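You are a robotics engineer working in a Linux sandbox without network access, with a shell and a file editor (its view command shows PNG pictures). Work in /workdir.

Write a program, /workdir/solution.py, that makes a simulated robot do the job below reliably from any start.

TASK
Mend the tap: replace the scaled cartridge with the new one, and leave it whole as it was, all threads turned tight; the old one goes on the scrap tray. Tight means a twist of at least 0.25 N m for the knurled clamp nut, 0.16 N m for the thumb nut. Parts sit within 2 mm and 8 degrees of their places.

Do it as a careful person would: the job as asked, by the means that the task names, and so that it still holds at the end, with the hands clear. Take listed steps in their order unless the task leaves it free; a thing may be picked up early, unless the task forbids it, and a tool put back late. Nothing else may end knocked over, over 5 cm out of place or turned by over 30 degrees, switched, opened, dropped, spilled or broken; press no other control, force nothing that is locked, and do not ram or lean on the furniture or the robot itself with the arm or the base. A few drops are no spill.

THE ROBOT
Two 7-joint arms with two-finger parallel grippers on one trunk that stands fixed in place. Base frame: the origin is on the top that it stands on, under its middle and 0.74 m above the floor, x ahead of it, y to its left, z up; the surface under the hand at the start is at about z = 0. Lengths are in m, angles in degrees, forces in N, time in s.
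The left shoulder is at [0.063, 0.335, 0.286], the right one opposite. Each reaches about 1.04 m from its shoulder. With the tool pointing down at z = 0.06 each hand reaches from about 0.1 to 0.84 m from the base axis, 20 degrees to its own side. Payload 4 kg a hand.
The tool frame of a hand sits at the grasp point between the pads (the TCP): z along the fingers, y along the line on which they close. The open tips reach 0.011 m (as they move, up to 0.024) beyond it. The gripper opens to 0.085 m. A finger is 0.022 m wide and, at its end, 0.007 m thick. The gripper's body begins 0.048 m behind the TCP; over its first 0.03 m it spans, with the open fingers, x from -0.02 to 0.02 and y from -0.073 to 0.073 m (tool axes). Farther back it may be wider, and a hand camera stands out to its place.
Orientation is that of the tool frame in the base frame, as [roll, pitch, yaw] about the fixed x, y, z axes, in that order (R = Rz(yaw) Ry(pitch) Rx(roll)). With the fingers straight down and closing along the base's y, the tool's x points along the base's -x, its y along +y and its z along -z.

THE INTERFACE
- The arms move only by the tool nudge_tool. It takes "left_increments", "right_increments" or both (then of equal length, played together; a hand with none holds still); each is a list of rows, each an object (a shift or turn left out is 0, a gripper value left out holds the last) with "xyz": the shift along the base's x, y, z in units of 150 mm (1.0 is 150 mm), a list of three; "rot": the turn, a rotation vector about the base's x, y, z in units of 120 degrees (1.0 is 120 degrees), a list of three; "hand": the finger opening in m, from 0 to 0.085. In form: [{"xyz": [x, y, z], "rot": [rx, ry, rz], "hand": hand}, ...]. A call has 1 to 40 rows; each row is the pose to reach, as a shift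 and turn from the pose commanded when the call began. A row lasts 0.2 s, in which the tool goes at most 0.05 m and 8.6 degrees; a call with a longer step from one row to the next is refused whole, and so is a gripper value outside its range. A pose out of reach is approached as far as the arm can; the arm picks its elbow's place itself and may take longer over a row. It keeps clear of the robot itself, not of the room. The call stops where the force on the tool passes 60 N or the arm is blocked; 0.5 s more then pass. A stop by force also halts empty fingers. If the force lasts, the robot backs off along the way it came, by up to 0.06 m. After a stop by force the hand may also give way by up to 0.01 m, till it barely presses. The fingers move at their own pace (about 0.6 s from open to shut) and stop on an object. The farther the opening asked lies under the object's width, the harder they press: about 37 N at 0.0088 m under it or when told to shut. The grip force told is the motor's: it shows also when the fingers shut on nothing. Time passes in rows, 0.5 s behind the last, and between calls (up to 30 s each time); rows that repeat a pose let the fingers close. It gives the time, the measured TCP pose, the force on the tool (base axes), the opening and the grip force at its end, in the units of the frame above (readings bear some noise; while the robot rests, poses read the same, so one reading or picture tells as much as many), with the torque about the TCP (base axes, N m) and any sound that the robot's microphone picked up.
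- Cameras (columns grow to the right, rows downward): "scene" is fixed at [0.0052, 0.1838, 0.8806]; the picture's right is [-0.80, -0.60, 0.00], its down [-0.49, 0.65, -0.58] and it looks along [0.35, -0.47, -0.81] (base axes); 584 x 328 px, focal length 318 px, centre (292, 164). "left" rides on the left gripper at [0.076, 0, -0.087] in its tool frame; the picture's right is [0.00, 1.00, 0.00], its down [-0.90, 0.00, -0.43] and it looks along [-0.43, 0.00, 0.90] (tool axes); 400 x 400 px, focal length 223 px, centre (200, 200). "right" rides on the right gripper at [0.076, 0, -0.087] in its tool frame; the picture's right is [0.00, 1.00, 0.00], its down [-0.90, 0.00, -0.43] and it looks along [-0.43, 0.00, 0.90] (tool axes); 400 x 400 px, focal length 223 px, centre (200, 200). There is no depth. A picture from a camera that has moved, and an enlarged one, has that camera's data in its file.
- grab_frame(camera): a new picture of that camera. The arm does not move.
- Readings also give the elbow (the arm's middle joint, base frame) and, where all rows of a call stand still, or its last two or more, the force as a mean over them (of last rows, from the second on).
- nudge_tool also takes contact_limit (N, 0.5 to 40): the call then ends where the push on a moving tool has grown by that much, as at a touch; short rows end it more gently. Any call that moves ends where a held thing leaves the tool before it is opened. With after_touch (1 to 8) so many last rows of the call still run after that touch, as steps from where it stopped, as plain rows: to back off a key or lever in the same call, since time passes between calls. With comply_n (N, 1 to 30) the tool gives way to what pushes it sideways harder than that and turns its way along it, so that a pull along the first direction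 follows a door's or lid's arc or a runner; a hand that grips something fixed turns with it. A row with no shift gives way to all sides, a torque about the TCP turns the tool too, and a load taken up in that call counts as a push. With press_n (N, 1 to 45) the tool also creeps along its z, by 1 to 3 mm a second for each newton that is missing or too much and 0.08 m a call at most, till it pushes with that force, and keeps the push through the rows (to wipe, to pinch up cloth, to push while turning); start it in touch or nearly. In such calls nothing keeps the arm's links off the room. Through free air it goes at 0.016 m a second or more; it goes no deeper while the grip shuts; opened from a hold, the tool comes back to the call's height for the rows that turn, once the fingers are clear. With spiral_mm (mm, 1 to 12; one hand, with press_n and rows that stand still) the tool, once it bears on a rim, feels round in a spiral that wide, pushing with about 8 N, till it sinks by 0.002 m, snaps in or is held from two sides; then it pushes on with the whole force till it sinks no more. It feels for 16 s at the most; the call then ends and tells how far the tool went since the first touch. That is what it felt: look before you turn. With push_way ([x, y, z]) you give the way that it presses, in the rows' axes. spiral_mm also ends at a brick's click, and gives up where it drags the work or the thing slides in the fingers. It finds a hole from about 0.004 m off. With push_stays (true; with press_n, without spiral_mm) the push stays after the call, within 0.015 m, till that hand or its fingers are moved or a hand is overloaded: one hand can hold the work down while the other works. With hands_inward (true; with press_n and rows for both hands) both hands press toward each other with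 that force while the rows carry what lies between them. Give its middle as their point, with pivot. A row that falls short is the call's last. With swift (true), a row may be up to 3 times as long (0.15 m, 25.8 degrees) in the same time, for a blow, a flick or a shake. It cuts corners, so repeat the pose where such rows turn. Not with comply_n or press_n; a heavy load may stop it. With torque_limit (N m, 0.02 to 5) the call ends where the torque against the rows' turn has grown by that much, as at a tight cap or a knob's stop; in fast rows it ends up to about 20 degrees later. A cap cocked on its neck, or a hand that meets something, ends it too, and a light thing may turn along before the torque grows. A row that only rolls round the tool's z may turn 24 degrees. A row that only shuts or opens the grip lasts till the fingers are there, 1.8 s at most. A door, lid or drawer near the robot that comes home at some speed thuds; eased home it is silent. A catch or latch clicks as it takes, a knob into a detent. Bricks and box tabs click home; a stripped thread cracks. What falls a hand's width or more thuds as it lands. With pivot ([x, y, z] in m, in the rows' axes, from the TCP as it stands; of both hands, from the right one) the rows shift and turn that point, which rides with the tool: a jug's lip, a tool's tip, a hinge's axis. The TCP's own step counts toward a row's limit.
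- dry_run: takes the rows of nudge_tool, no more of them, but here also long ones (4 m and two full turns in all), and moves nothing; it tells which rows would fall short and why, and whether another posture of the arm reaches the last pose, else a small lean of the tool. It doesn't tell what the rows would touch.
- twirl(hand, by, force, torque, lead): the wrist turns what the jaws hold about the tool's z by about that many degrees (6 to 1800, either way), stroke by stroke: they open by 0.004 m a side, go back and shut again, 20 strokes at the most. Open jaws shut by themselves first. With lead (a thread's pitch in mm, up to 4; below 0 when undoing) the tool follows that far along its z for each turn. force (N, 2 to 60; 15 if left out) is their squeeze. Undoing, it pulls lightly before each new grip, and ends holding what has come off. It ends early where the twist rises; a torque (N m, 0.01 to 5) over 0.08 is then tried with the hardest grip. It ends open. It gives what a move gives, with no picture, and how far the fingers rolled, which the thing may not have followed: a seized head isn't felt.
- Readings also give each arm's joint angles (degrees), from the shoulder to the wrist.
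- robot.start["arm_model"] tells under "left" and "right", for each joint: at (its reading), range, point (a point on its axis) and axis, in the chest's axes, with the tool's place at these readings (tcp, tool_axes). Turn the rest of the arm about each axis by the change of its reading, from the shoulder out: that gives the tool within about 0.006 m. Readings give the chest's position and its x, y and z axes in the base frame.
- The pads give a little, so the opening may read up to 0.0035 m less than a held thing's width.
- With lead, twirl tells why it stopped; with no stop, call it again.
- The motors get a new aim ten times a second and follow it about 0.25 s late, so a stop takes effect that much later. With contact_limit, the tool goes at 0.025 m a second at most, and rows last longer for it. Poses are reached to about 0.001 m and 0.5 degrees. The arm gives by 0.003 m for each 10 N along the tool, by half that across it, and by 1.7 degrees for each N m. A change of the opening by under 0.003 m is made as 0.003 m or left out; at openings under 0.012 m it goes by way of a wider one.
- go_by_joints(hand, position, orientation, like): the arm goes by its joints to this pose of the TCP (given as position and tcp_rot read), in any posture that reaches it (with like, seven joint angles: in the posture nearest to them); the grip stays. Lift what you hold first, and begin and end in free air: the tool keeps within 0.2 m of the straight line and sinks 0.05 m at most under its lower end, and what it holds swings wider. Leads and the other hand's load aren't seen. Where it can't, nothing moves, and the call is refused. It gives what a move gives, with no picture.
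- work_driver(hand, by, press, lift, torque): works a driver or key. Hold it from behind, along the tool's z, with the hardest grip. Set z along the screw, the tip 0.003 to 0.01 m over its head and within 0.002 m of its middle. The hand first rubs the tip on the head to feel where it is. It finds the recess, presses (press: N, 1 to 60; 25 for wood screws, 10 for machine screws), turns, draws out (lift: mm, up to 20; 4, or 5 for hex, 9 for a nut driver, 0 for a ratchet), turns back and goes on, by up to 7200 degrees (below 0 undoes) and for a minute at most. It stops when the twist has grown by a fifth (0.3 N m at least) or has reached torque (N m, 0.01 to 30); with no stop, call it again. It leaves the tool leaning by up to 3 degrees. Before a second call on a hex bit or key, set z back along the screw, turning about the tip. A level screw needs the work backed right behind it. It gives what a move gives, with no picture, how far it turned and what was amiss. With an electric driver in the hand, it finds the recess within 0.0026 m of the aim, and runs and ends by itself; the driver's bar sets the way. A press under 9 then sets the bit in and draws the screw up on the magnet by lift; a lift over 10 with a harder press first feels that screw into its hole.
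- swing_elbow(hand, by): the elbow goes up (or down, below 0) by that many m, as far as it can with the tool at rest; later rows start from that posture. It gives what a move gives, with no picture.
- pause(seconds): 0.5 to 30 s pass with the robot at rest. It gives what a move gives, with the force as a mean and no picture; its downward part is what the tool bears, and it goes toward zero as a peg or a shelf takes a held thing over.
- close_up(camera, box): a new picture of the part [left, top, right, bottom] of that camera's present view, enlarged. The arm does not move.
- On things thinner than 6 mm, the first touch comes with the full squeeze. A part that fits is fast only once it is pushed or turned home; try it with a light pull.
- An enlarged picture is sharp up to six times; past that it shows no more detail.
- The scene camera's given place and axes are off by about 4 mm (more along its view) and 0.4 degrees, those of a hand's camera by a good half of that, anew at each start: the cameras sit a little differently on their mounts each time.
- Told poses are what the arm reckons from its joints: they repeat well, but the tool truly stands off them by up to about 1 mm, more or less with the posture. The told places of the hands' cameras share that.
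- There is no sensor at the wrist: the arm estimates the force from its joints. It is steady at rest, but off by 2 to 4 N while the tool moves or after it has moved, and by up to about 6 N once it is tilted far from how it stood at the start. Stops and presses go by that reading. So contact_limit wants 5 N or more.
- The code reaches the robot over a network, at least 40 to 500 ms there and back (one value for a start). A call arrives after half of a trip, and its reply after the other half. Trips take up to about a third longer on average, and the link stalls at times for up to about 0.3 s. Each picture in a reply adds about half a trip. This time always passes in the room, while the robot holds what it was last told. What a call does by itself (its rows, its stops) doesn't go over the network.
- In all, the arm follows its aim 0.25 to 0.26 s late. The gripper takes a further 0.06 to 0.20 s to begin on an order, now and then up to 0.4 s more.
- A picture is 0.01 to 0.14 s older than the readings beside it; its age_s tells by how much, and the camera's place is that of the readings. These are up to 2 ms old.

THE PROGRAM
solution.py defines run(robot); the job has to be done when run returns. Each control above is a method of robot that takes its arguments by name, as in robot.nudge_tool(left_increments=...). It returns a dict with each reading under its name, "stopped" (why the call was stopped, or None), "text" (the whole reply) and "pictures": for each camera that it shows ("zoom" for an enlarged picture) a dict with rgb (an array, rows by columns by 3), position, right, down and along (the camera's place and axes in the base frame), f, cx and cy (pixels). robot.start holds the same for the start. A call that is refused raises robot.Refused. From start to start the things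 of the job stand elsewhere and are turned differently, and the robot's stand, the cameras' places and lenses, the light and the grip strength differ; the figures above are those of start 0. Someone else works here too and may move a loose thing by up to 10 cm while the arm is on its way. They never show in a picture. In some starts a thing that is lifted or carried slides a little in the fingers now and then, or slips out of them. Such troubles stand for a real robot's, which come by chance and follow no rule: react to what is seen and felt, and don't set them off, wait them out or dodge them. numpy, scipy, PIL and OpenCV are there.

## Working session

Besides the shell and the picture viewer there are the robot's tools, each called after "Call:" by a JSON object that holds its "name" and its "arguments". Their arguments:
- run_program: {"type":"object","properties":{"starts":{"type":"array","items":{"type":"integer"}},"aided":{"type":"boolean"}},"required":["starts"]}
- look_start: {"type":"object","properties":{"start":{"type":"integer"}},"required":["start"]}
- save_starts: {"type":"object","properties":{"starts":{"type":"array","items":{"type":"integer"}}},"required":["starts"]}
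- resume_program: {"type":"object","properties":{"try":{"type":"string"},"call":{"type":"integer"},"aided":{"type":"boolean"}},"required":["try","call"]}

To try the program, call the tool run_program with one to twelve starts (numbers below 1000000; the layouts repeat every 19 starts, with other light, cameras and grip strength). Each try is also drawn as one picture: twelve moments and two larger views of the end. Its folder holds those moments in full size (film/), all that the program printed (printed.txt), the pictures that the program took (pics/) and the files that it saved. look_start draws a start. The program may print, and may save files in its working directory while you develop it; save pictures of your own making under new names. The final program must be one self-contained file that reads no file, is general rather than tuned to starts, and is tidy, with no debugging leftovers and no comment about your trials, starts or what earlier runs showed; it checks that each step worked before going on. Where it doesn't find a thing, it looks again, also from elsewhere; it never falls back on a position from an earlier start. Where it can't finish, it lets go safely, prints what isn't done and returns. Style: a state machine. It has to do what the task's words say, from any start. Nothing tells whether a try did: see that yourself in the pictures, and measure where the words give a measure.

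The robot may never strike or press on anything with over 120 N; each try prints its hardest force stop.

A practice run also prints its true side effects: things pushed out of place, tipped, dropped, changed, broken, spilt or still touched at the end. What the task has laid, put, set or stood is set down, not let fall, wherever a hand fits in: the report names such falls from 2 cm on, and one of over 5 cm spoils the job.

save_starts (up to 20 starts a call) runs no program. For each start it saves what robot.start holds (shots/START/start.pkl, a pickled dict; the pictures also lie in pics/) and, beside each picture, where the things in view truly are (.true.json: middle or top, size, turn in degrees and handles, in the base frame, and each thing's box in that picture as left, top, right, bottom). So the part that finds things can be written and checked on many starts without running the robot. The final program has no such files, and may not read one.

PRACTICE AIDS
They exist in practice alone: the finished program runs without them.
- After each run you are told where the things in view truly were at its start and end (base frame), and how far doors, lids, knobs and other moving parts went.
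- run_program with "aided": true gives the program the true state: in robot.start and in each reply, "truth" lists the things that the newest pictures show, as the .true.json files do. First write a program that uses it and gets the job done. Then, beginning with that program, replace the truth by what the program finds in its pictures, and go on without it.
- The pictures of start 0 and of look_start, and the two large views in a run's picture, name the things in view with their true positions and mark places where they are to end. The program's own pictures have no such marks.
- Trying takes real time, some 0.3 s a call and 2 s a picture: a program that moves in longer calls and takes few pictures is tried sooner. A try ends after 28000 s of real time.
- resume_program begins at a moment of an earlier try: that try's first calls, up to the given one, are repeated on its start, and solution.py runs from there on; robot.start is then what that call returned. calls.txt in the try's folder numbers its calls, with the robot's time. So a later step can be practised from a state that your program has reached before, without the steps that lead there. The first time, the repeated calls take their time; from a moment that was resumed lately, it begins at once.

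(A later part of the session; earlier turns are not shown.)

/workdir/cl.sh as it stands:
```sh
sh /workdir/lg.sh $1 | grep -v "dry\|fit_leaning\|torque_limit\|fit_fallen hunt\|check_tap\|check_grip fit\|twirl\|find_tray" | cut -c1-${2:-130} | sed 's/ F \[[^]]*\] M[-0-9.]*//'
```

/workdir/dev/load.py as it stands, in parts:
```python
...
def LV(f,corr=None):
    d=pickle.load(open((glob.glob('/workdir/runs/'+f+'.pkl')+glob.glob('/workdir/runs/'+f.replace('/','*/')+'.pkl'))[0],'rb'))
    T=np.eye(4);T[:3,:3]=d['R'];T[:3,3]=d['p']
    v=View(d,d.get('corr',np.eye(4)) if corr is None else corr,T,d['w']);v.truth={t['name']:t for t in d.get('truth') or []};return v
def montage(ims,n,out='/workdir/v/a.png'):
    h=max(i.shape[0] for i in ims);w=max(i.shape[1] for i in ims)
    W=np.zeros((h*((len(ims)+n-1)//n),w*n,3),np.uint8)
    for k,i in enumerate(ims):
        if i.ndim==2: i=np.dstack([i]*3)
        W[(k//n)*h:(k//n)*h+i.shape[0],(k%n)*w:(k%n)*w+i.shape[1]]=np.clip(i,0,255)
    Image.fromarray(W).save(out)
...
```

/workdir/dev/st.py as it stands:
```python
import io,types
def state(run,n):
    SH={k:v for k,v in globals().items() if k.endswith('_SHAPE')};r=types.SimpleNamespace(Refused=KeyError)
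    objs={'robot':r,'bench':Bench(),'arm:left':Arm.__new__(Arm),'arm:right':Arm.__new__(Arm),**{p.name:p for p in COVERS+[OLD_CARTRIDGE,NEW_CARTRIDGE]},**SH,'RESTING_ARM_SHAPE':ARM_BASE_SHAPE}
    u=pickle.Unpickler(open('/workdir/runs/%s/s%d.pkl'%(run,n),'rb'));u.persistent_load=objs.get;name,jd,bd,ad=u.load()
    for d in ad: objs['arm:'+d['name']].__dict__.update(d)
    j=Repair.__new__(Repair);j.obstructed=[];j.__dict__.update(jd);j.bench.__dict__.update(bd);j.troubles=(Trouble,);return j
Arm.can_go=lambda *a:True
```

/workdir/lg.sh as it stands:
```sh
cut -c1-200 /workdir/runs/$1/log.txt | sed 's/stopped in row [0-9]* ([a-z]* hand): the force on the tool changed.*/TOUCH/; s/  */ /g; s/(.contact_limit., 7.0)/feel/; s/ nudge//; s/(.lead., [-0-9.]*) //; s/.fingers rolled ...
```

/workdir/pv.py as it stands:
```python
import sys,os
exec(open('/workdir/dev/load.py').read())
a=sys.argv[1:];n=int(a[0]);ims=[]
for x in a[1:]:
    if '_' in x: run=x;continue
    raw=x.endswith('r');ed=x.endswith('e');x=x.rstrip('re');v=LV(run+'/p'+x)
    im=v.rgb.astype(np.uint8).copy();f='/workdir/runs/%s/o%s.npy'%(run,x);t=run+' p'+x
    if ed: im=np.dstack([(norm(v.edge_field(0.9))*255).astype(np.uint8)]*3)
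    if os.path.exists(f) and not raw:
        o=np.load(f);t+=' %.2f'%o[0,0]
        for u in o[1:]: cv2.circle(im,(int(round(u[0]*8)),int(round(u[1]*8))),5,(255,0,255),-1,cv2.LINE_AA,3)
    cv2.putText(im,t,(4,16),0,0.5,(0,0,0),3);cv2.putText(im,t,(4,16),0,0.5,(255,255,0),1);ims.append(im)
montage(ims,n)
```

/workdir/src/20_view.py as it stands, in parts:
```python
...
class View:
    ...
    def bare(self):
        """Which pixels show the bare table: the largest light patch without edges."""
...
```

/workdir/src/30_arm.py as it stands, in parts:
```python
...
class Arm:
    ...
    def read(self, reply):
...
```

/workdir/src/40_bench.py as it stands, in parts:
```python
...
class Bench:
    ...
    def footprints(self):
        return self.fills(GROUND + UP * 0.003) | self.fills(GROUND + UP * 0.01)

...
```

Call:
{"name": "run_program", "arguments": {"starts": [57,58,59,60,62,63,67,69,71,73], "aided": true}}

```text
start 57: the program ran to its end; ended at 1500 s after 802 calls; force stops 0; side effects: none; picture: runs/046_start57/film.png
truly, at the start (base frame, m): new cartridge middle [0.266, 0.008, 0.036], turned -88.0 degrees; tap lever middle [0.27, -0.14, 0.149], turned -90.0 degrees; dome cover middle [0.308, -0.14, 0.12], turned -90.0 degrees; thumb nut middle [0.308, -0.14, 0.159], turned -90.0 degrees; scrap tray middle [0.248, -0.362, 0.014], turned -21.0 degrees; yellow whale t-shirt middle [0.604, -0.547, 0.033], its own corners (two of the hem, then the upper outer ends) [[0.692, -0.512, 0.013], [0.61, -0.507, 0.002], [0.527, -0.479, 0.004], [0.639, -0.639, 0.001]], the middle of its top edge [0.523, -0.585, 0.006], 21% lying open; mixer tap leaflet middle [0.561, -0.24, 0.133], turned -91.0 degrees; spare mixer tap middle [0.29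, -0.14, 0.058], turned -90.0 degrees; blue spares tray middle [0.267, 0.028, 0.006], turned -88.0 degrees
truly, at the end (base frame, m): tap lever middle [0.269, -0.137, 0.149], turned -91.0 degrees; dome cover middle [0.306, -0.137, 0.12], turned 73.0 degrees; thumb nut middle [0.306, -0.137, 0.159], turned 65.0 degrees; scaled cartridge middle [0.247, -0.362, 0.036], turned -143.0 degrees; scrap tray middle [0.248, -0.362, 0.014], turned -21.0 degrees
#117 put_down (thumb nut): forced slip
#209 put_down (lever): forced slip
#370 set_on (new cartridge): forced slip
#609 fetch (thumb nut): it is not where it was
The tap is mended.

start 58: the program ran to its end; ended at 1079 s after 571 calls; force stops 0; side effects: none; picture: runs/046_start58/film.png
truly, at the start (base frame, m): new cartridge middle [0.171, 0.06, 0.036], turned -93.0 degrees; tap lever middle [0.171, -0.09, 0.149], turned -90.0 degrees; dome cover middle [0.208, -0.09, 0.12], turned -90.0 degrees; thumb nut middle [0.208, -0.09, 0.159], turned -90.0 degrees; scrap tray middle [0.185, -0.251, 0.014], turned 84.0 degrees; mixer tap leaflet middle [0.475, -0.115, 0.133], turned -103.0 degrees; yellow whale t-shirt middle [0.504, -0.497, 0.033], its own corners (two of the hem, then the upper outer ends) [[0.593, -0.462, 0.013], [0.51, -0.457, 0.002], [0.427, -0.429, 0.004], [0.54, -0.589, 0.001]], the middle of its top edge [0.423, -0.535, 0.006], 21% lying open; spare mixer tap middle [0.191, -0.09, 0.058], turned -90.0 degrees
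truly, at the end (base frame, m): tap lever middle [0.174, -0.089, 0.149], turned -87.0 degrees; dome cover middle [0.211, -0.087, 0.12], turned -101.0 degrees; thumb nut middle [0.211, -0.087, 0.159], turned -173.0 degrees; scaled cartridge middle [0.187, -0.25, 0.036], turned 144.0 degrees; scrap tray middle [0.185, -0.251, 0.014], turned 84.0 degrees
#137 put_down (lever): forced slip
#303 set_on (new cartridge): forced slip
#504 set_on (thumb nut): forced slip
The tap is mended.

start 59: the program ran to its end; ended at 574 s after 300 calls; force stops 0; side effects: tap nut on the floor; picture: runs/046_start59/film.png
truly, at the start (base frame, m): new cartridge middle [0.419, 0.3, 0.036], turned -136.0 degrees; tap lever middle [0.304, 0.205, 0.149], turned -135.0 degrees; dome cover middle [0.331, 0.178, 0.12], turned -135.0 degrees; thumb nut middle [0.331, 0.178, 0.159], turned -135.0 degrees; scrap tray middle [0.161, 0.115, 0.014], turned -86.0 degrees; mixer tap leaflet middle [0.499, -0.013, 0.133], turned -136.0 degrees; spare mixer tap middle [0.319, 0.191, 0.058], turned -135.0 degrees; blue spares tray middle [0.434, 0.313, 0.006], turned -136.0 degrees
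truly, at the end (base frame, m): new cartridge middle [0.419, 0.3, 0.036], turned -136.0 degrees; tap lever middle [0.209, -0.049, 0.007], turned -27.0 degrees; knurled clamp nut middle [0.536, -0.337, -0.72], turned 179.0 degrees; dome cover middle [0.291, 0.0, 0.018], turned 19.0 degrees; thumb nut middle [0.299, 0.12, 0.037], turned 93.0 degrees; scaled cartridge middle [0.33, 0.179, 0.128], turned -135.0 degrees; scrap tray middle [0.161, 0.115, 0.014], turned -86.0 degrees
#119 put_down (thumb nut): forced slip
#237 put_down (clamp nut): it did not touch down
#244 put_down (clamp nut): it did not touch down
#262 put_down (clamp nut): it did not touch down
#269 put_down (clamp nut): it did not touch down
#287 put_down (clamp nut): it did not touch down
#293 Not done: bring the scaled cartridge to the scrap tray; fit the new cartridge; fit the clamp nut; fit the dome cover; fit the lever; fit the thumb nut

start 60: the program ran to its end; ended at 1105 s after 612 calls; force stops 0; side effects: none; picture: runs/046_start60/film.png
truly, at the start (base frame, m): new cartridge middle [0.241, 0.363, 0.036], turned -87.0 degrees; tap lever middle [0.22, 0.21, 0.149], turned -90.0 degrees; dome cover middle [0.258, 0.21, 0.12], turned -90.0 degrees; thumb nut middle [0.258, 0.21, 0.159], turned -90.0 degrees; scrap tray middle [0.164, -0.004, 0.014], turned 171.0 degrees; mixer tap leaflet middle [0.511, 0.212, 0.133], turned -85.0 degrees; spare mixer tap middle [0.24, 0.21, 0.058], turned -90.0 degrees; yellow whale t-shirt middle [0.554, -0.197, 0.033], its own corners (two of the hem, then the upper outer ends) [[0.643, -0.162, 0.013], [0.56, -0.157, 0.002], [0.477, -0.129, 0.004], [0.59, -0.289, 0.001]], the middle of its top edge [0.473, -0.235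, 0.006], 21% lying open; folded blue t-shirt middle [0.543, 0.594, 0.03], turned 91.0 degrees; blue spares tray middle [0.242, 0.383, 0.006], turned -87.0 degrees; folded grey t-shirt middle [0.548, 0.602, 0.01], turned 89.0 degrees
truly, at the end (base frame, m): new cartridge middle [0.257, 0.21, 0.128], turned -90.0 degrees; tap lever middle [0.221, 0.21, 0.149], turned -90.0 degrees; dome cover middle [0.258, 0.21, 0.12], turned -65.0 degrees; thumb nut middle [0.258, 0.21, 0.159], turned -142.0 degrees; scaled cartridge middle [0.166, -0.002, 0.036], turned 133.0 degrees; scrap tray middle [0.164, -0.004, 0.014], turned 171.0 degrees
#132 put_down (lever): forced slip
#170 put_down (dome cover): forced slip
#540 set_on (thumb nut): forced slip
The tap is mended.

start 62: the program ran to its end; ended at 1060 s after 551 calls; force stops 0; side effects: none; picture: runs/046_start62/film.png
truly, at the start (base frame, m): new cartridge middle [0.218, 0.07, 0.036], turned -90.0 degrees; tap lever middle [0.221, -0.09, 0.149], turned -90.0 degrees; dome cover middle [0.258, -0.09, 0.12], turned -90.0 degrees; thumb nut middle [0.258, -0.09, 0.159], turned -90.0 degrees; scrap tray middle [0.257, -0.253, 0.014], turned -152.0 degrees; mixer tap leaflet middle [0.505, -0.158, 0.133], turned -91.0 degrees; spare mixer tap middle [0.241, -0.09, 0.058], turned -90.0 degrees; folded blue t-shirt middle [0.544, 0.294, 0.03], turned 91.0 degrees; blue spares tray middle [0.22, 0.09, 0.006], turned -90.0 degrees; yellow whale t-shirt middle [0.554, -0.497, 0.033], its own corners (two of the hem, then the upper outer ends) [[0.643, -0.462, 0.013], [0.56, -0.457, 0.002], [0.477, -0.429, 0.004], [0.59, -0.589, 0.001]], the middle of its top edge [0.473, -0.535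, 0.006], 21% lying open
truly, at the end (base frame, m): new cartridge middle [0.548, 0.125, 0.032], turned 88.0 degrees; tap lever middle [0.339, 0.049, 0.007], turned -156.0 degrees; thumb nut middle [0.366, 0.13, 0.007], turned 62.0 degrees; scaled cartridge middle [0.278, -0.242, 0.036], turned 31.0 degrees; scrap tray middle [0.257, -0.253, 0.014], turned -152.0 degrees
#180 put_down (dome cover): it slipped out of the fingers
#274 put_down (scaled cartridge): forced slip
#354 set_on (new cartridge): forced slip
#446 set_on (new cartridge): it does not go on
#485 set_on (new cartridge): it does not go on
#500 set_on (new cartridge): it does not go on
#539 set_on (new cartridge): it does not go on
Not done: fit the new cartridge; fit the clamp nut; fit the dome cover; fit the lever; fit the thumb nut

start 63: the program ran to its end; ended at 1118 s after 711 calls; force stops 0; side effects: none; picture: runs/046_start63/film.png
truly, at the start (base frame, m): new cartridge middle [0.244, -0.027, 0.036], turned -96.0 degrees; tap lever middle [0.221, -0.19, 0.149], turned -90.0 degrees; dome cover middle [0.258, -0.19, 0.12], turned -90.0 degrees; thumb nut middle [0.258, -0.19, 0.159], turned -90.0 degrees; scrap tray middle [0.213, -0.444, 0.014], turned 9.0 degrees; mixer tap leaflet middle [0.502, -0.239, 0.133], turned -81.0 degrees; folded blue t-shirt middle [0.544, 0.194, 0.03], turned 91.0 degrees; yellow whale t-shirt middle [0.554, -0.597, 0.033], its own corners (two of the hem, then the upper outer ends) [[0.643, -0.562, 0.013], [0.56, -0.557, 0.002], [0.477, -0.529, 0.004], [0.59, -0.689, 0.001]], the middle of its top edge [0.473, -0.635, 0.006], 21% lying open; folded grey t-shirt middle [0.548, 0.202, 0.01], turned 89.0 degrees; spare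 mixer tap middle [0.241, -0.19, 0.058], turned -90.0 degrees; blue spares tray middle [0.248, -0.007, 0.006], turned -96.0 degrees
truly, at the end (base frame, m): new cartridge middle [0.355, 0.252, 0.011], turned -46.0 degrees; tap lever middle [0.236, -0.135, 0.037], turned 78.0 degrees; knurled clamp nut middle [0.34, -0.041, 0.013], turned 165.0 degrees; dome cover middle [0.355, 0.146, 0.018], turned -33.0 degrees; thumb nut middle [0.401, 0.05, 0.007], turned -23.0 degrees; scaled cartridge middle [0.212, -0.443, 0.036], turned -138.0 degrees; scrap tray middle [0.213, -0.444, 0.014], turned 9.0 degrees
#137 put_down (lever): forced slip
#296 set_on (new cartridge): forced slip
#345 fetch (new cartridge): the left arm finds no way
#365 fetch (new cartridge): the left arm finds no way
Not done: fit the new cartridge; fit the clamp nut; fit the dome cover; fit the lever; fit the thumb nut

start 67: the program ran to its end; ended at 1255 s after 595 calls; force stops 0; side effects: none; picture: runs/046_start67/film.png
truly, at the start (base frame, m): new cartridge middle [0.221, 0.058, 0.036], turned -89.0 degrees; tap lever middle [0.221, -0.09, 0.149], turned -90.0 degrees; dome cover middle [0.258, -0.09, 0.12], turned -90.0 degrees; thumb nut middle [0.258, -0.09, 0.159], turned -90.0 degrees; scrap tray middle [0.261, -0.284, 0.014], turned -87.0 degrees; mixer tap leaflet middle [0.511, -0.103, 0.133], turned -81.0 degrees; spare mixer tap middle [0.241, -0.09, 0.058], turned -90.0 degrees; folded blue t-shirt middle [0.544, 0.294, 0.03], turned 91.0 degrees; folded grey t-shirt middle [0.548, 0.302, 0.01], turned 89.0 degrees; blue spares tray middle [0.222, 0.078, 0.006], turned -89.0 degrees
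truly, at the end (base frame, m): tap lever middle [0.221, -0.09, 0.149], turned -91.0 degrees; dome cover middle [0.258, -0.09, 0.12], turned 130.0 degrees; thumb nut middle [0.258, -0.09, 0.159], turned -177.0 degrees; scaled cartridge middle [0.263, -0.283, 0.036], turned 103.0 degrees; scrap tray middle [0.261, -0.284, 0.014], turned -87.0 degrees
#130 put_down (lever): forced slip
#294 set_on (new cartridge): forced slip
#409 set_on (dome cover): forced slip
The tap is mended.

start 69: the program ran to its end; ended at 1465 s after 712 calls; force stops 0; side effects: none; picture: runs/046_start69/film.png
truly, at the start (base frame, m): new cartridge middle [0.188, 0.022, 0.036], turned -83.0 degrees; tap lever middle [0.17, -0.14, 0.149], turned -90.0 degrees; dome cover middle [0.208, -0.14, 0.12], turned -90.0 degrees; thumb nut middle [0.208, -0.14, 0.159], turned -90.0 degrees; scrap tray middle [0.208, -0.353, 0.014], turned 126.0 degrees; mixer tap leaflet middle [0.51, -0.129, 0.133], turned -95.0 degrees; yellow whale t-shirt middle [0.504, -0.547, 0.033], its own corners (two of the hem, then the upper outer ends) [[0.592, -0.512, 0.013], [0.51, -0.507, 0.002], [0.427, -0.479, 0.004], [0.539, -0.639, 0.001]], the middle of its top edge [0.423, -0.585, 0.006], 21% lying open
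truly, at the end (base frame, m): tap lever middle [0.171, -0.141, 0.149], turned -87.0 degrees; dome cover middle [0.209, -0.14, 0.12], turned -175.0 degrees; thumb nut middle [0.209, -0.14, 0.159], turned 45.0 degrees; scaled cartridge middle [0.196, -0.361, 0.036], turned -79.0 degrees; scrap tray middle [0.208, -0.354, 0.014], turned 125.0 degrees
#103 put_down (thumb nut): forced slip
#291 put_down (scaled cartridge): forced slip
#445 set_on (new cartridge): forced slip
#512 fetch (clamp nut): the hand met something on its way down
The tap is mended.

start 71: the program ran to its end; ended at 1481 s after 808 calls; force stops 0; side effects: none; picture: runs/046_start71/film.png
truly, at the start (base frame, m): new cartridge middle [0.218, 0.07, 0.036], turned -90.0 degrees; tap lever middle [0.221, -0.09, 0.149], turned -90.0 degrees; dome cover middle [0.258, -0.09, 0.12], turned -90.0 degrees; thumb nut middle [0.258, -0.09, 0.159], turned -90.0 degrees; scrap tray middle [0.206, -0.341, 0.014], turned 83.0 degrees; mixer tap leaflet middle [0.507, -0.074, 0.133], turned -101.0 degrees; yellow whale t-shirt middle [0.554, -0.497, 0.033], its own corners (two of the hem, then the upper outer ends) [[0.643, -0.462, 0.013], [0.56, -0.457, 0.002], [0.477, -0.429, 0.004], [0.59, -0.589, 0.001]], the middle of its top edge [0.473, -0.535, 0.006], 21% lying open; spare mixer tap middle [0.241, -0.09, 0.058], turned -90.0 degrees
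truly, at the end (base frame, m): tap lever middle [0.221, -0.09, 0.149], turned -89.0 degrees; dome cover middle [0.258, -0.09, 0.12], turned -50.0 degrees; thumb nut middle [0.258, -0.09, 0.159], turned -32.0 degrees; scaled cartridge middle [0.204, -0.341, 0.036], turned -123.0 degrees; scrap tray middle [0.206, -0.341, 0.014], turned 83.0 degrees
#286 set_on (new cartridge): forced slip
put_down (new cartridge): row 16 steps farther than a row can; nothing moved
#519 set_on (lever): forced slip
#586 search (lever): it was not found
#731 set_on (thumb nut): forced slip
The tap is mended.

start 73: the program ran to its end; ended at 1230 s after 678 calls; force stops 0; side effects: none; picture: runs/046_start73/film.png
truly, at the start (base frame, m): new cartridge middle [0.173, -0.038, 0.036], turned -97.0 degrees; tap lever middle [0.17, -0.19, 0.149], turned -90.0 degrees; dome cover middle [0.208, -0.19, 0.12], turned -90.0 degrees; thumb nut middle [0.208, -0.19, 0.159], turned -90.0 degrees; scrap tray middle [0.204, -0.371, 0.014], turned 161.0 degrees; mixer tap leaflet middle [0.464, -0.228, 0.133], turned -82.0 degrees; yellow whale t-shirt middle [0.504, -0.597, 0.033], its own corners (two of the hem, then the upper outer ends) [[0.592, -0.562, 0.013], [0.51, -0.557, 0.002], [0.427, -0.529, 0.004], [0.539, -0.689, 0.001]], the middle of its top edge [0.423, -0.635, 0.006], 21% lying open; folded blue t-shirt middle [0.494, 0.194, 0.03], turned 91.0 degrees; folded grey t-shirt middle [0.498, 0.201, 0.01], turned 89.0 degrees
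truly, at the end (base frame, m): new cartridge middle [0.207, -0.189, 0.128], turned -90.0 degrees; tap lever middle [0.175, -0.127, 0.037], turned -96.0 degrees; knurled clamp nut middle [0.208, -0.189, 0.12], turned -44.0 degrees; dome cover middle [0.208, -0.189, 0.12], turned -100.0 degrees; thumb nut middle [0.33, 0.054, 0.007], turned 19.0 degrees; scaled cartridge middle [0.204, -0.371, 0.036], turned -134.0 degrees; scrap tray middle [0.204, -0.371, 0.014], turned 161.0 degrees
#290 set_on (new cartridge): forced slip
#533 set_on (dome cover): forced slip
#638 set_on (lever): forced slip
#656 take_off (lever): the fingers did not close on it
#668 take_off (lever): the hand cannot get at it
#669 take_off (lever): the hand cannot get at it
#670 take_off (lever): the hand cannot get at it
#671 take_off (lever): the hand cannot get at it
Not done: fit the lever; fit the thumb nut
```

```bash
cd /workdir && sh cl.sh 046_start59 130 | sed -n '/put_down thumb/,$p' | grep -v "^ grip\|go_by\|SHORT" | head -60; grep "find_tray" runs/046_start59/log.txt | cut -c1-100; cat > dev/ch.py <<'E'
exec(open('/workdir/dev/load.py').read()); exec(open('/workdir/dev/st.py').read())
def chart_im(b):
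    im=np.dstack([b.bare*200+b.cluttered*255,b.bare*200,b.seen*120+b.bare*80]).astype(np.uint8); im[b.footprints()]=(0,160,0)
    return cv2.resize(im[::-1,::-1],(400,213),interpolation=cv2.INTER_NEAREST)
if __name__=='__main__':
    run,n,p=sys.argv[1],int(sys.argv[2]),int(sys.argv[3])
    j=state(run,n); V=[LV(run+'/p%d'%k) for k in (p,p+1,p+2)]
    montage([v.rgb*(1-.35*v.bare()[...,None]*np.array([0,1,0])) for v in V]+[chart_im(j.bench)],4)
E
python dev/ch.py 046_start59 $(grep -m1 "put_down clamp" runs/046_start59/log.txt | sed 's/== #\([0-9]*\).*/\1/') $(grep -m1 find_tray runs/046_start59/log.txt | sed 's/.*p\[\([0-9]*\),.*/\1/')
```

```text
== #115 t226 put_down thumb nut
DROP thumb nut 0 0.2 [298.3 118.5 200.2] y150.7 l0.3
!! TROUBLE forced slip
== #119 t229 recover thumb nut
== #120 t230 search thumb nut
 look_round hunt p[22] 0.50 [299.3 121. 30. ] y5.2 l0.0 0.5s
 fit_fallen fit p[23, 24] 0.65 [299.4 120.7 32.8] y2.1 l0.0 0.1s
== #129 t242 take_off lever
 #138 r feel [309.2 200.6 167.9] w33.7 
 #139 r [309.1 200.7 168.4] w19.3 
 #140 r feel [309.3 200.6 178. ] w19.3 
== #142 t264 put_down lever
 #147 r feel [209.7 -46.3 35.2] w18.7 
 #148 r feel [210.1 -45.7 28.8] w18.7 TOUCH
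 check_place fit p[28] 0.56 [226.1 -14.6 3.3] y-117.8 l9.9 0.2s
== #153 t278 take_off dome cover
 #163 r feel [331.1 177.8 135.6] w64.1 
 #164 r [330.9 178.1 135.7] w46.8 
 #165 r feel [330.9 178.1 135.7] w46.8 TOUCH
 #169 l swing ('by', 0.15) [408.5 198.2 126.5] w85.1 [0.367, 0.3308, 0.5739] 
 #171 l feel [350.6 182.8 45.4] w85.1 TOUCH
 #172 l ('press_n', 40) ('push_stays', True) [350.5 182.7 45.3] w85.7 [0.3862, 0.3201, 0.5508] 
 #173 r [330.8 177.8 156. ] w46.8 {'heard': 'pop'}
== #179 t319 put_down dome cover
 #184 r feel [290.2 0.7 40.5] w46.8 
 #185 r feel [290.2 0.8 33.9] w46.8 TOUCH
 check_place fit p[32] 0.55 [290. 0.7 0.1] y-74.9 l0.3 0.1s
== #190 t335 take_off clamp nut
 #198 r feel [330.8 178.2 135. ] w56.9 
 #202 r [330.9 178.4 135.8] w40.3 
== #230 t436 put_down clamp nut
 #236 r feel [ 484.8 -439. 36. ] w40.3 
 #237 r feel [ 484.2 -439.3 14.6] w40.3 
!! TROUBLE it did not touch down
== #237 t453 recover clamp nut
== #238 t456 put_down clamp nut
 #243 r feel [ 485.5 -439.8 35.2] w40.3 
 #244 r feel [ 484.7 -440.1 14.7] w40.3 
!! TROUBLE it did not touch down
== #244 t464 recover clamp nut
== #245 t468 chart 
== #254 t481 put_down clamp nut
 #261 r feel [ 535. -390.4 34.4] w40.3 
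 #262 r feel [ 534.7 -389.6 15. ] w40.3 
!! TROUBLE it did not touch down
== #262 t502 recover clamp nut
== #263 t506 put_down clamp nut
 #268 r feel [ 535. -389.2 35.3] w40.3 
 #269 r feel [ 535.8 -390. 15.4] w40.3 
!! TROUBLE it did not touch down
== #269 t514 recover clamp nut
== #270 t518 chart 
== #279 t531 put_down clamp nut
 #286 r feel [ 534.9 -364.6 35.4] w40.0 
 #287 r feel [ 535.3 -363.9 15. ] w40.0 
!! TROUBLE it did not touch down
== #287 t552 recover clamp nut
== #288 t556 give_up clamp nut
 #292 r feel [ 534.9 -363.9 34.8] w40.0 
 #293 r feel [ 535.5 -364.4 15.4] w40.0 
    find_tray hunt p[13, 14, 15] 0.59 [436.5 314.4   0. ] y43.6 l0.0 1.5s
    find_tray hunt p[13, 14, 15] 0.57 [160.5 112.9   0. ] y93.8 l0.0 1.2s
    find_tray hunt p[37, 38, 39] 0.58 [436.9 314.    0. ] y43.5 l0.0 1.8s
    find_tray hunt p[37, 38, 39] 0.40 [160.5 116.3   0. ] y94.3 l0.0 1.6s
    find_tray hunt p[42, 43, 44] 0.57 [436.9 314.    0. ] y43.4 l0.0 1.8s
    find_tray hunt p[42, 43, 44] 0.38 [160.1 116.4   0. ] y94.3 l0.0 1.5s
```

View /workdir/v/a.png

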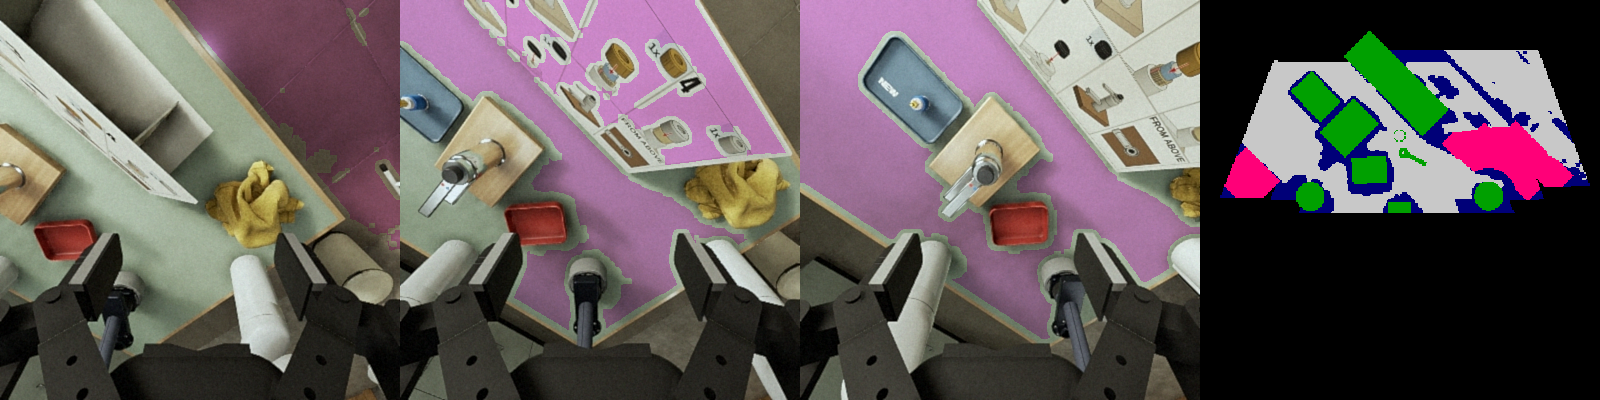

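```bash
cd /workdir && sh cl.sh 046_start62 130 | sed -n '/DROP new/,$p' | grep -v "go_by\|SHORT\|recover\|look_round" | head -90
```

```text
DROP new cartridge 0 0.201 [219.5 -29.8 200.8] y-57.1 l0.1
!! TROUBLE forced slip
== #356 t682 search new cartridge
 measure fit p[60, 61] 0.06 [266.2 -85.4 96.2] y179.6 l3.7 0.7s
 fit_fallen fit p[63, 64] 0.53 [209. -5.8 11.9] y138.4 l90.0 0.6s
== #375 t719 fetch new cartridge
== #375 t719 pull_out new cartridge
 #380 l feel [176.8 -4.6 22. ] w76.8 
 #381 l [176.8 -4.7 22.3] w64.1 
 #385 l feel [355. 365. 22.6] w64.1 TOUCH
== #387 t755 search new cartridge
 fit_fallen fit p[66, 67] 0.30 [362.1 394.3 15.3] y-140.8 l90.0 0.5s
== #396 t768 fetch new cartridge
 check_place fit p[68] 0.55 [362.8 397.7 12.1] y-144.9 l90.2 0.2s
 #405 l feel [353.9 356. 25.4] w41.3 
 #406 l [354.5 355. 25.4] w24.7 
== #407 t792 set_on new cartridge
== #407 t792 put_down new cartridge
 grip [15.55 0. 42.78] pitch -37.2 spin 136.6 -> [15.32 -0.01 43.34] pitch -37.1 spin 133.0 None
 #412 l feel [454.5 117.5 49.7] w24.7 
 #413 l feel [455.1 118.1 42.7] w24.7 TOUCH
 check_place fit p[70] 0.51 [460.2 104.8 -1. ] y-113.8 l0.2 0.2s
== #418 t807 fetch new cartridge
 check_place fit p[71] 0.55 [459.9 105.3 -1. ] y-104.9 l0.2 0.2s
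 #430 l feel [462.4 112.7 47.5] w41.3 
 #431 l [462.3 112.3 47.5] w24.7 
== #432 t827 set_on new cartridge
 grip [-14.59 0. 46.8 ] pitch 25.9 spin 4.8 -> [-15.42 0.42 46.18] pitch 25.9 spin -3.4 None
 #445 l feel [265.2 -86.7 162.7] w24.5 TOUCH
 #446 l ('press_n', 12) ('spiral_mm', 3) [267.4 -86.4 162.6] w24.5 {'the left tool went since the first to
!! TROUBLE it does not go on
== #447 t862 put_down new cartridge
 grip [-15.42 0.42 46.18] pitch 25.9 spin -3.4 -> [-14.96 0.36 47.27] pitch 24.9 spin -9.7 None
 #452 l feel [544.8 130.7 57. ] w24.5 
 #453 l feel [545.2 131. 51.7] w24.5 TOUCH
 check_place fit p[76] 0.55 [546.3 125.2 -1. ] y-90.8 l0.1 0.2s
== #458 t880 fetch new cartridge
 check_place fit p[77] 0.56 [546.4 125.6 -1. ] y-95.3 l0.1 0.2s
 #468 l feel [545.5 125.7 44.6] w41.3 
 #469 l [546. 125.5 45.2] w24.7 
== #470 t897 set_on new cartridge
 grip [-0.12 0. 46.17] pitch 0.3 spin -172.2 -> [-0.68 0.34 44.99] pitch 0.9 spin -171.2 None
 #484 l feel [259.2 -87.1 160.1] w24.7 TOUCH
 #485 l ('press_n', 12) ('spiral_mm', 3) [260.7 -88.8 160.2] w24.7 {'the left tool went since the first tou
!! TROUBLE it does not go on
== #486 t936 set_on new cartridge
 grip [-0.68 0.34 44.99] pitch 0.9 spin -171.2 -> [-1.54 0.24 46.27] pitch 1.0 spin -172.5 None
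 #499 l feel [260.5 -87.1 162.2] w24.5 TOUCH
 #500 l ('press_n', 12) ('spiral_mm', 3) [257.4 -86.9 162. ] w24.5 {'the left tool went since the first touc
!! TROUBLE it does not go on
== #501 t967 put_down new cartridge
 grip [-1.54 0.24 46.27] pitch 1.0 spin -172.5 -> [-1.03 0.24 47.92] pitch 0.4 spin -168.2 None
 #506 l feel [544.7 124.7 56.2] w24.5 
 #507 l feel [544.6 124.9 47.1] w24.5 TOUCH
 check_place fit p[85] 0.58 [544.5 123.9 -0.9] y-93.5 l0.3 0.2s
== #512 t986 fetch new cartridge
 check_place fit p[86] 0.57 [544.3 123.6 -0.9] y-93.1 l0.3 0.2s
 #522 l feel [544. 123.6 45.6] w41.3 
 #523 l [543.8 123.6 45.4] w24.5 
== #524 t998 set_on new cartridge
 grip [ 0.25 0. 46.34] pitch 0.1 spin -169.1 -> [ 0.28 -0.29 46.63] pitch 0.1 spin -167.1 None
 #538 l feel [259. -86.4 160.3] w24.5 TOUCH
 #539 l ('press_n', 12) ('spiral_mm', 3) [256.5 -88.3 160.2] w24.5 {'the left tool went since the first touch
!! TROUBLE it does not go on
== #540 t1036 give_up new cartridge
 #544 l feel [545.3 124.3 53.1] w24.5 
 #545 l feel [545.6 124.1 45.6] w24.5 TOUCH
END cpu 98
```

```bash
cd /workdir && sh lg.sh 046_start62 | sed -n '/DROP new/,$p' | grep "check_tap\|check_grip" | cut -c1-90; python pv.py 4 046_start62 70r 71r 73 74r 77r 77 80r 80
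```

```text
 check_tap hunt p[58] 0.52 [258.6 -88.2 -0.1] y-179.2 l0.0 0.1s
 check_tap fit p[59] 0.67 [258.8 -87.4 -0.1] y-179.2 l0.0 0.1s
 check_grip fit p[69] 0.45 [363. 397.9 52.4] y-148.3 l90.2 0.2s
 check_grip fit p[69] 0.46 [363.1 398.1 51.9] y-148.4 l90.1 0.3s
 check_tap hunt p[72] 0.61 [259.8 -86.4 -0.1] y-178.7 l0.0 0.1s
 check_tap fit p[73] 0.64 [259.1 -87.4 -0.1] y-178.7 l0.0 0.1s
 check_grip fit p[74] 0.32 [354.4 -93.5 113.8] y172.5 l0.1 0.1s
 check_grip fit p[74] 0.31 [353.9 -93.5 113.8] y166.5 l0.8 0.2s
 check_grip fit p[75] 0.31 [262.5 -85.5 172.4] y175.4 l0.2 0.1s
 check_grip fit p[75] 0.33 [262.1 -85.6 171.8] y175.0 l1.1 0.2s
 check_tap hunt p[78] 0.61 [258.6 -85.6 -0.1] y-178.6 l0.0 0.1s
 check_tap fit p[79] 0.65 [258.9 -87.2 -0.1] y-178.6 l0.0 0.1s
 check_grip fit p[80] 0.52 [189.3 -80.5 155.3] y-177.2 l0.2 0.1s
 check_grip fit p[80] 0.53 [189.3 -80.4 156. ] y-177.6 l0.7 0.2s
 check_tap hunt p[81] 0.61 [258.5 -85.5 -0.1] y-178.6 l0.0 0.1s
 check_tap fit p[82] 0.66 [258.9 -86.8 -0.1] y-178.6 l0.0 0.1s
 check_grip fit p[83] 0.47 [188.2 -79.1 154.7] y-178.6 l0.1 0.1s
 check_grip fit p[83] 0.55 [187.3 -78.9 153.5] y-179.8 l0.0 0.2s
 check_grip fit p[84] 0.52 [254.1 -86.4 174.5] y-174.8 l0.1 0.1s
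 check_grip fit p[84] 0.54 [253.8 -86.4 173.5] y-173.6 l0.6 0.2s
 check_tap hunt p[87] 0.60 [258.5 -85.3 -0.1] y-178.6 l0.0 0.1s
 check_tap fit p[88] 0.64 [258.8 -86.6 -0.1] y-178.6 l0.0 0.1s
 check_grip fit p[89] 0.51 [190.3 -76. 154.7] y-177.1 l0.1 0.1s
 check_grip fit p[89] 0.51 [190.2 -76. 154.6] y-176.3 l0.1 0.2s
```

View /workdir/v/a.png

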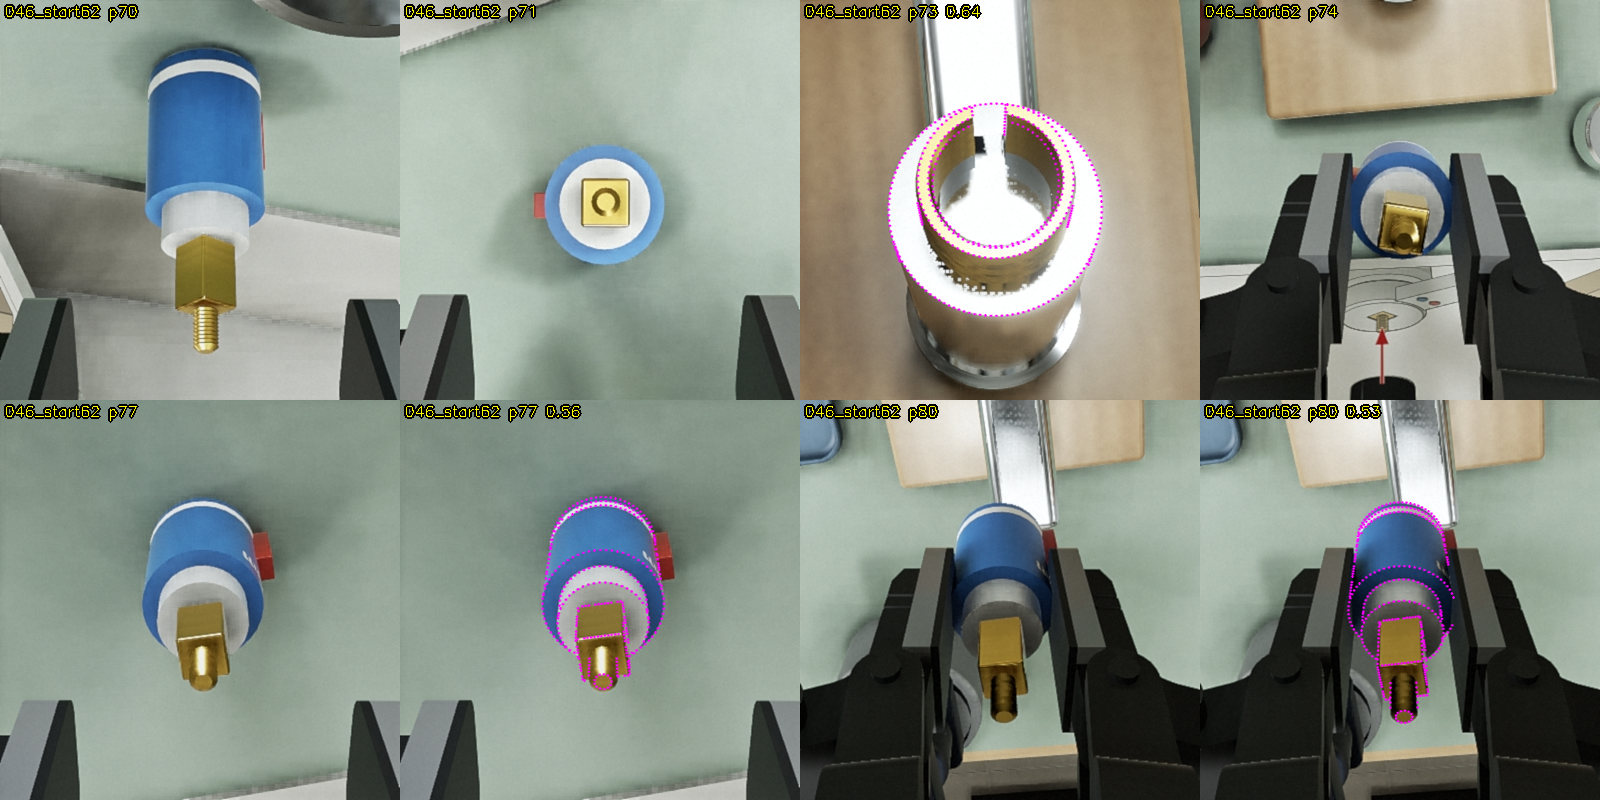

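```bash
cd /workdir && sh cl.sh 046_start63 130 | sed -n '/DROP new/,$p' | grep -v "go_by\|recover\|look_round" | head -48; sh cl.sh 046_start63 130 | grep "^==" | tail -22 | cut -c4-32 | paste - - - -; echo; sh lg.sh 046_start73 | sed -n '/DROP lever/,$p' | cut -c1-110 | head -24; echo;  sh lg.sh 046_start71 | grep -B7 -A3 "REFUSED" | cut -c1-190
```

```text
DROP new cartridge 0 0.19 [ 220.2 -121. 190. ] y-55.8 l0.3
!! TROUBLE forced slip
== #297 t578 search new cartridge
 fit_fallen fit p[50, 51] 0.56 [80.9 74.4 12. ] y-101.1 l90.0 0.6s
== #336 t643 fetch new cartridge
 check_place fit p[52] 0.59 [80.6 74.7 12. ] y-100.6 l90.0 0.2s
!! TROUBLE the left arm finds no way
== #347 t660 search new cartridge
 fit_fallen fit p[54, 55] 0.56 [81.1 74.4 12. ] y-101.1 l90.0 0.6s
== #356 t674 fetch new cartridge
 check_place fit p[56] 0.57 [80.3 75.4 12. ] y-100.7 l90.0 0.2s
!! TROUBLE the left arm finds no way
== #367 t693 search new cartridge
 fit_fallen fit p[58, 59] 0.55 [81.1 74.4 12.2] y-100.6 l90.0 0.6s
== #376 t707 fetch new cartridge
== #377 t707 pull_out new cartridge
 #384 l feel [103.7 44.5 27.5] w31.6 
 #385 l [103.7 44.5 27.6] w24.9 
 #391 l feel [352.1 244.9 27.5] w24.9 TOUCH
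== #393 t753 search new cartridge
 fit_fallen fit p[61, 62] 0.26 [375.7 270.5 15.3] y-132.9 l90.0 0.6s
== #402 t770 fetch new cartridge
 check_place fit p[63] 0.48 [376.3 272.9 12. ] y-177.0 l90.2 0.2s
 #413 l feel [354.1 248.3 27.7] w40.9 
 #414 l [354.1 248.3 28. ] w24.9 
== #415 t790 set_on new cartridge
== #415 t790 put_down new cartridge
 grip [29.76 0. 21.72] pitch -79.9 spin 135.8 -> [28.08 0.01 24.25] pitch -78.7 spin 136.4 None
 #420 l feel [355.2 249.6 39.4] w24.9 
 #421 l feel [355.1 249.4 28. ] w24.9 TOUCH
 check_place fit p[65] 0.30 [380.4 271.8 13.3] y179.9 l90.2 0.2s
== #427 t803 fetch new cartridge
 check_place fit p[66] 0.32 [379.7 271.3 13.3] y179.3 l90.2 0.2s
 #439 l feel [355.6 248.1 28.9] w41.2 
 #440 l [355.7 248.1 29.1] w24.4 
== #441 t817 set_on new cartridge
== #441 t817 put_down new cartridge
 grip [30.06 0. 21.49] pitch -80.0 spin 136.3 -> [28.51 0.25 26.14] pitch -78.4 spin 127.2 None
 #446 l feel [353.3 249.9 41. ] w24.4 
 #447 l feel [353.8 249.3 29.2] w24.4 TOUCH
 check_place fit p[68] 0.46 [378.6 273.6 12.6] y171.2 l90.1 0.2s
== #453 t830 fetch new cartridge
 check_place fit p[69] 0.44 [378.2 273.6 12.6] y171.6 l90.1 0.2s
 #465 l feel [355.7 250.7 27.6] w41.2 
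 #466 l [355.7 250.7 27.6] w24.9 
== #467 t843 set_on new cartridge
== #467 t843 put_down new cartridge
 grip [29.02 0. 20.33] pitch -80.2 spin 127.3 -> [27.57 -0.35 24.29] pitch -79.0 spin 130.4 None
#529 t909 fetch new cartridge	#543 t922 set_on new cartridg	#543 t922 put_down new cartri	#555 t936 fetch new cartridge
#567 t947 set_on new cartridg	#567 t947 put_down new cartri	#579 t961 fetch new cartridge	#593 t974 set_on new cartridg
#593 t974 put_down new cartri	#605 t991 fetch new cartridge	#617 t1003 set_on new cartrid	#617 t1003 put_down new cartr
#629 t1021 fetch new cartridg	#643 t1034 set_on new cartrid	#643 t1034 put_down new cartr	#655 t1052 fetch new cartridg
#669 t1066 set_on new cartrid	#669 t1066 put_down new cartr	#681 t1079 fetch new cartridg	#695 t1092 set_on new cartrid
#695 t1092 put_down new cartr	#707 t1110 give_up new cartri		

DROP lever 0 0.209 [ 186.7 -120.4 209.5] y-7.5 l7.5
!! TROUBLE forced slip
== #638 t1143 recover lever
== #640 t1145 search lever
 check_tap hunt p[102] 0.45 [ 209.8 -191.2 0.5] y-179.7 l0.0 0.1s
 check_tap fit p[103] 0.46 [ 209.3 -188.9 0.5] y-179.7 l0.0 0.5s
 measure fit p[104, 105] 0.08 [ 209.4 -189.3 138.3] y179.9 l3.5 1.1s
 fit_leaning fit p[104, 105] 0.13 [ 210.4 -193.6 130.3] y-176.7 l20.7 1.4s
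 fit_leaning fit p[104, 105] 0.36 [ 201.6 -219.7 238.4] y-135.1 l125.0 1.3s
 fit_leaning fit p[104, 105] 0.36 [ 202. -218.3 237.6] y-150.8 l125.0 1.3s
 fit_leaning fit p[104, 105] 0.25 [ 206.9 -204.6 227.3] y-55.0 l126.7 1.2s
== #650 t1158 take_off lever
 #655 l feel [ 230.8 -240.3 187.7] F [ 2.3 1.7 -0.9] M0.12 w34.6 
 #656 l [ 230.7 -240.4 188. ] F [ 2.4 1.6 -0.9] M0.13 w0.0 
!! TROUBLE the fingers did not close on it
== #656 t1183 recover lever
== #658 t1186 search lever
 check_tap hunt p[106] 0.46 [ 209.8 -191.2 0.5] y-179.5 l0.0 0.1s
 check_tap fit p[107] 0.49 [ 209.6 -189.2 0.5] y-179.5 l0.0 0.7s
 measure fit p[108, 109] 0.09 [ 210.5 -190.4 139.3] y-180.0 l3.4 1.3s
 fit_leaning fit p[108, 109] 0.12 [ 210.7 -193.1 130.8] y-120.8 l12.4 1.5s
 fit_leaning fit p[108, 109] 0.35 [ 202.2 -220.4 237.9] y-87.2 l125.0 1.4s
 fit_leaning fit p[108, 109] 0.28 [ 203.4 -217.1 236.5] y-157.8 l128.3 1.3s
 fit_leaning fit p[108, 109] 0.31 [ 204. -214.7 234.9] y-48.8 l127.9 1.4s

 fit_leaning fit p[45, 46] 0.55 [371.7 254.7 12.5] y160.8 l90.6 0.6s
== #319 t549 fetch new cartridge
 dry left hand would fall short: row 4, 5, 6, 7, 8, 9, 10, 11 (row 4: joint 4 at its end (1 is at the shoulder); short by 0.002 m and 4
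 check_place fit p[47] 0.51 [371.3 254.6 12.2] y160.7 l90.0 0.3s
 #330 l feel [354.8 293.7 25. ] F [ 3.5 -3.5 2.1] M0.13 w41.3 
 #331 l [354.8 293.7 25. ] F [ 3.6 -3.8 1.9] M0.10 w24.8 
 #334 l go_by ('position', [0.7425158802474786, 0.34133533797777066, 0.629395804886679]) ('orientation', [-104.99999999999999, -1.2722218725854067e-14, -89.38941090028395]) ('like', [-59.1, 
 REFUSED go_by_joints it found no way there; nothing moved
 REFUSED go_by_joints it found no way there; nothing moved
== #334 t579 set_on new cartridge
== #334 t579 put_down new cartridge
 check_grip fit p[48] 0.43 [783.1 326.6 618.7] y114.8 l78.2 0.2s
 check_grip fit p[48] 0.43 [783.2 326.7 618.7] y116.1 l78.3 0.3s
 grip [15.16 0. 41.65] pitch -36.8 spin -132.1 -> [14.88 0.41 41.6 ] pitch -36.4 spin -126.5 None
 dry left hand would fall short: row 6, 7, 8, 9, 10, 11, 12, 13, 14 (row 6: joint 5, 6 at its end (1 is at the shoulder); short by 0.02
 dry left hand would fall short: row 7, 8, 9, 10, 11, 12, 13, 14 (row 7: joint 5, 6 at its end (1 is at the shoulder); short by 0.054 m
 REFUSED_tool row 16 steps farther than a row can; nothing moved
== #340 t586 recover new cartridge
 #342 l go_by ('position', [0.6960833905569161, 0.08723185050013321, 0.629395804886679]) ('orientation', [-105.0, -1.2722218725854067e-14, -111.32147844720471]) ('like', [-81.3, -54.8, -73.0
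 REFUSED go_by_joints it found no way there; nothing moved
 REFUSED go_by_joints it found no way there; nothing moved
== #342 t590 put_down new cartridge
 check_grip fit p[49] 0.43 [728.2 59.4 618.7] y89.1 l77.9 0.2s
 check_grip fit p[49] 0.44 [729.1 59.3 618.7] y89.7 l78.4 0.3s
```

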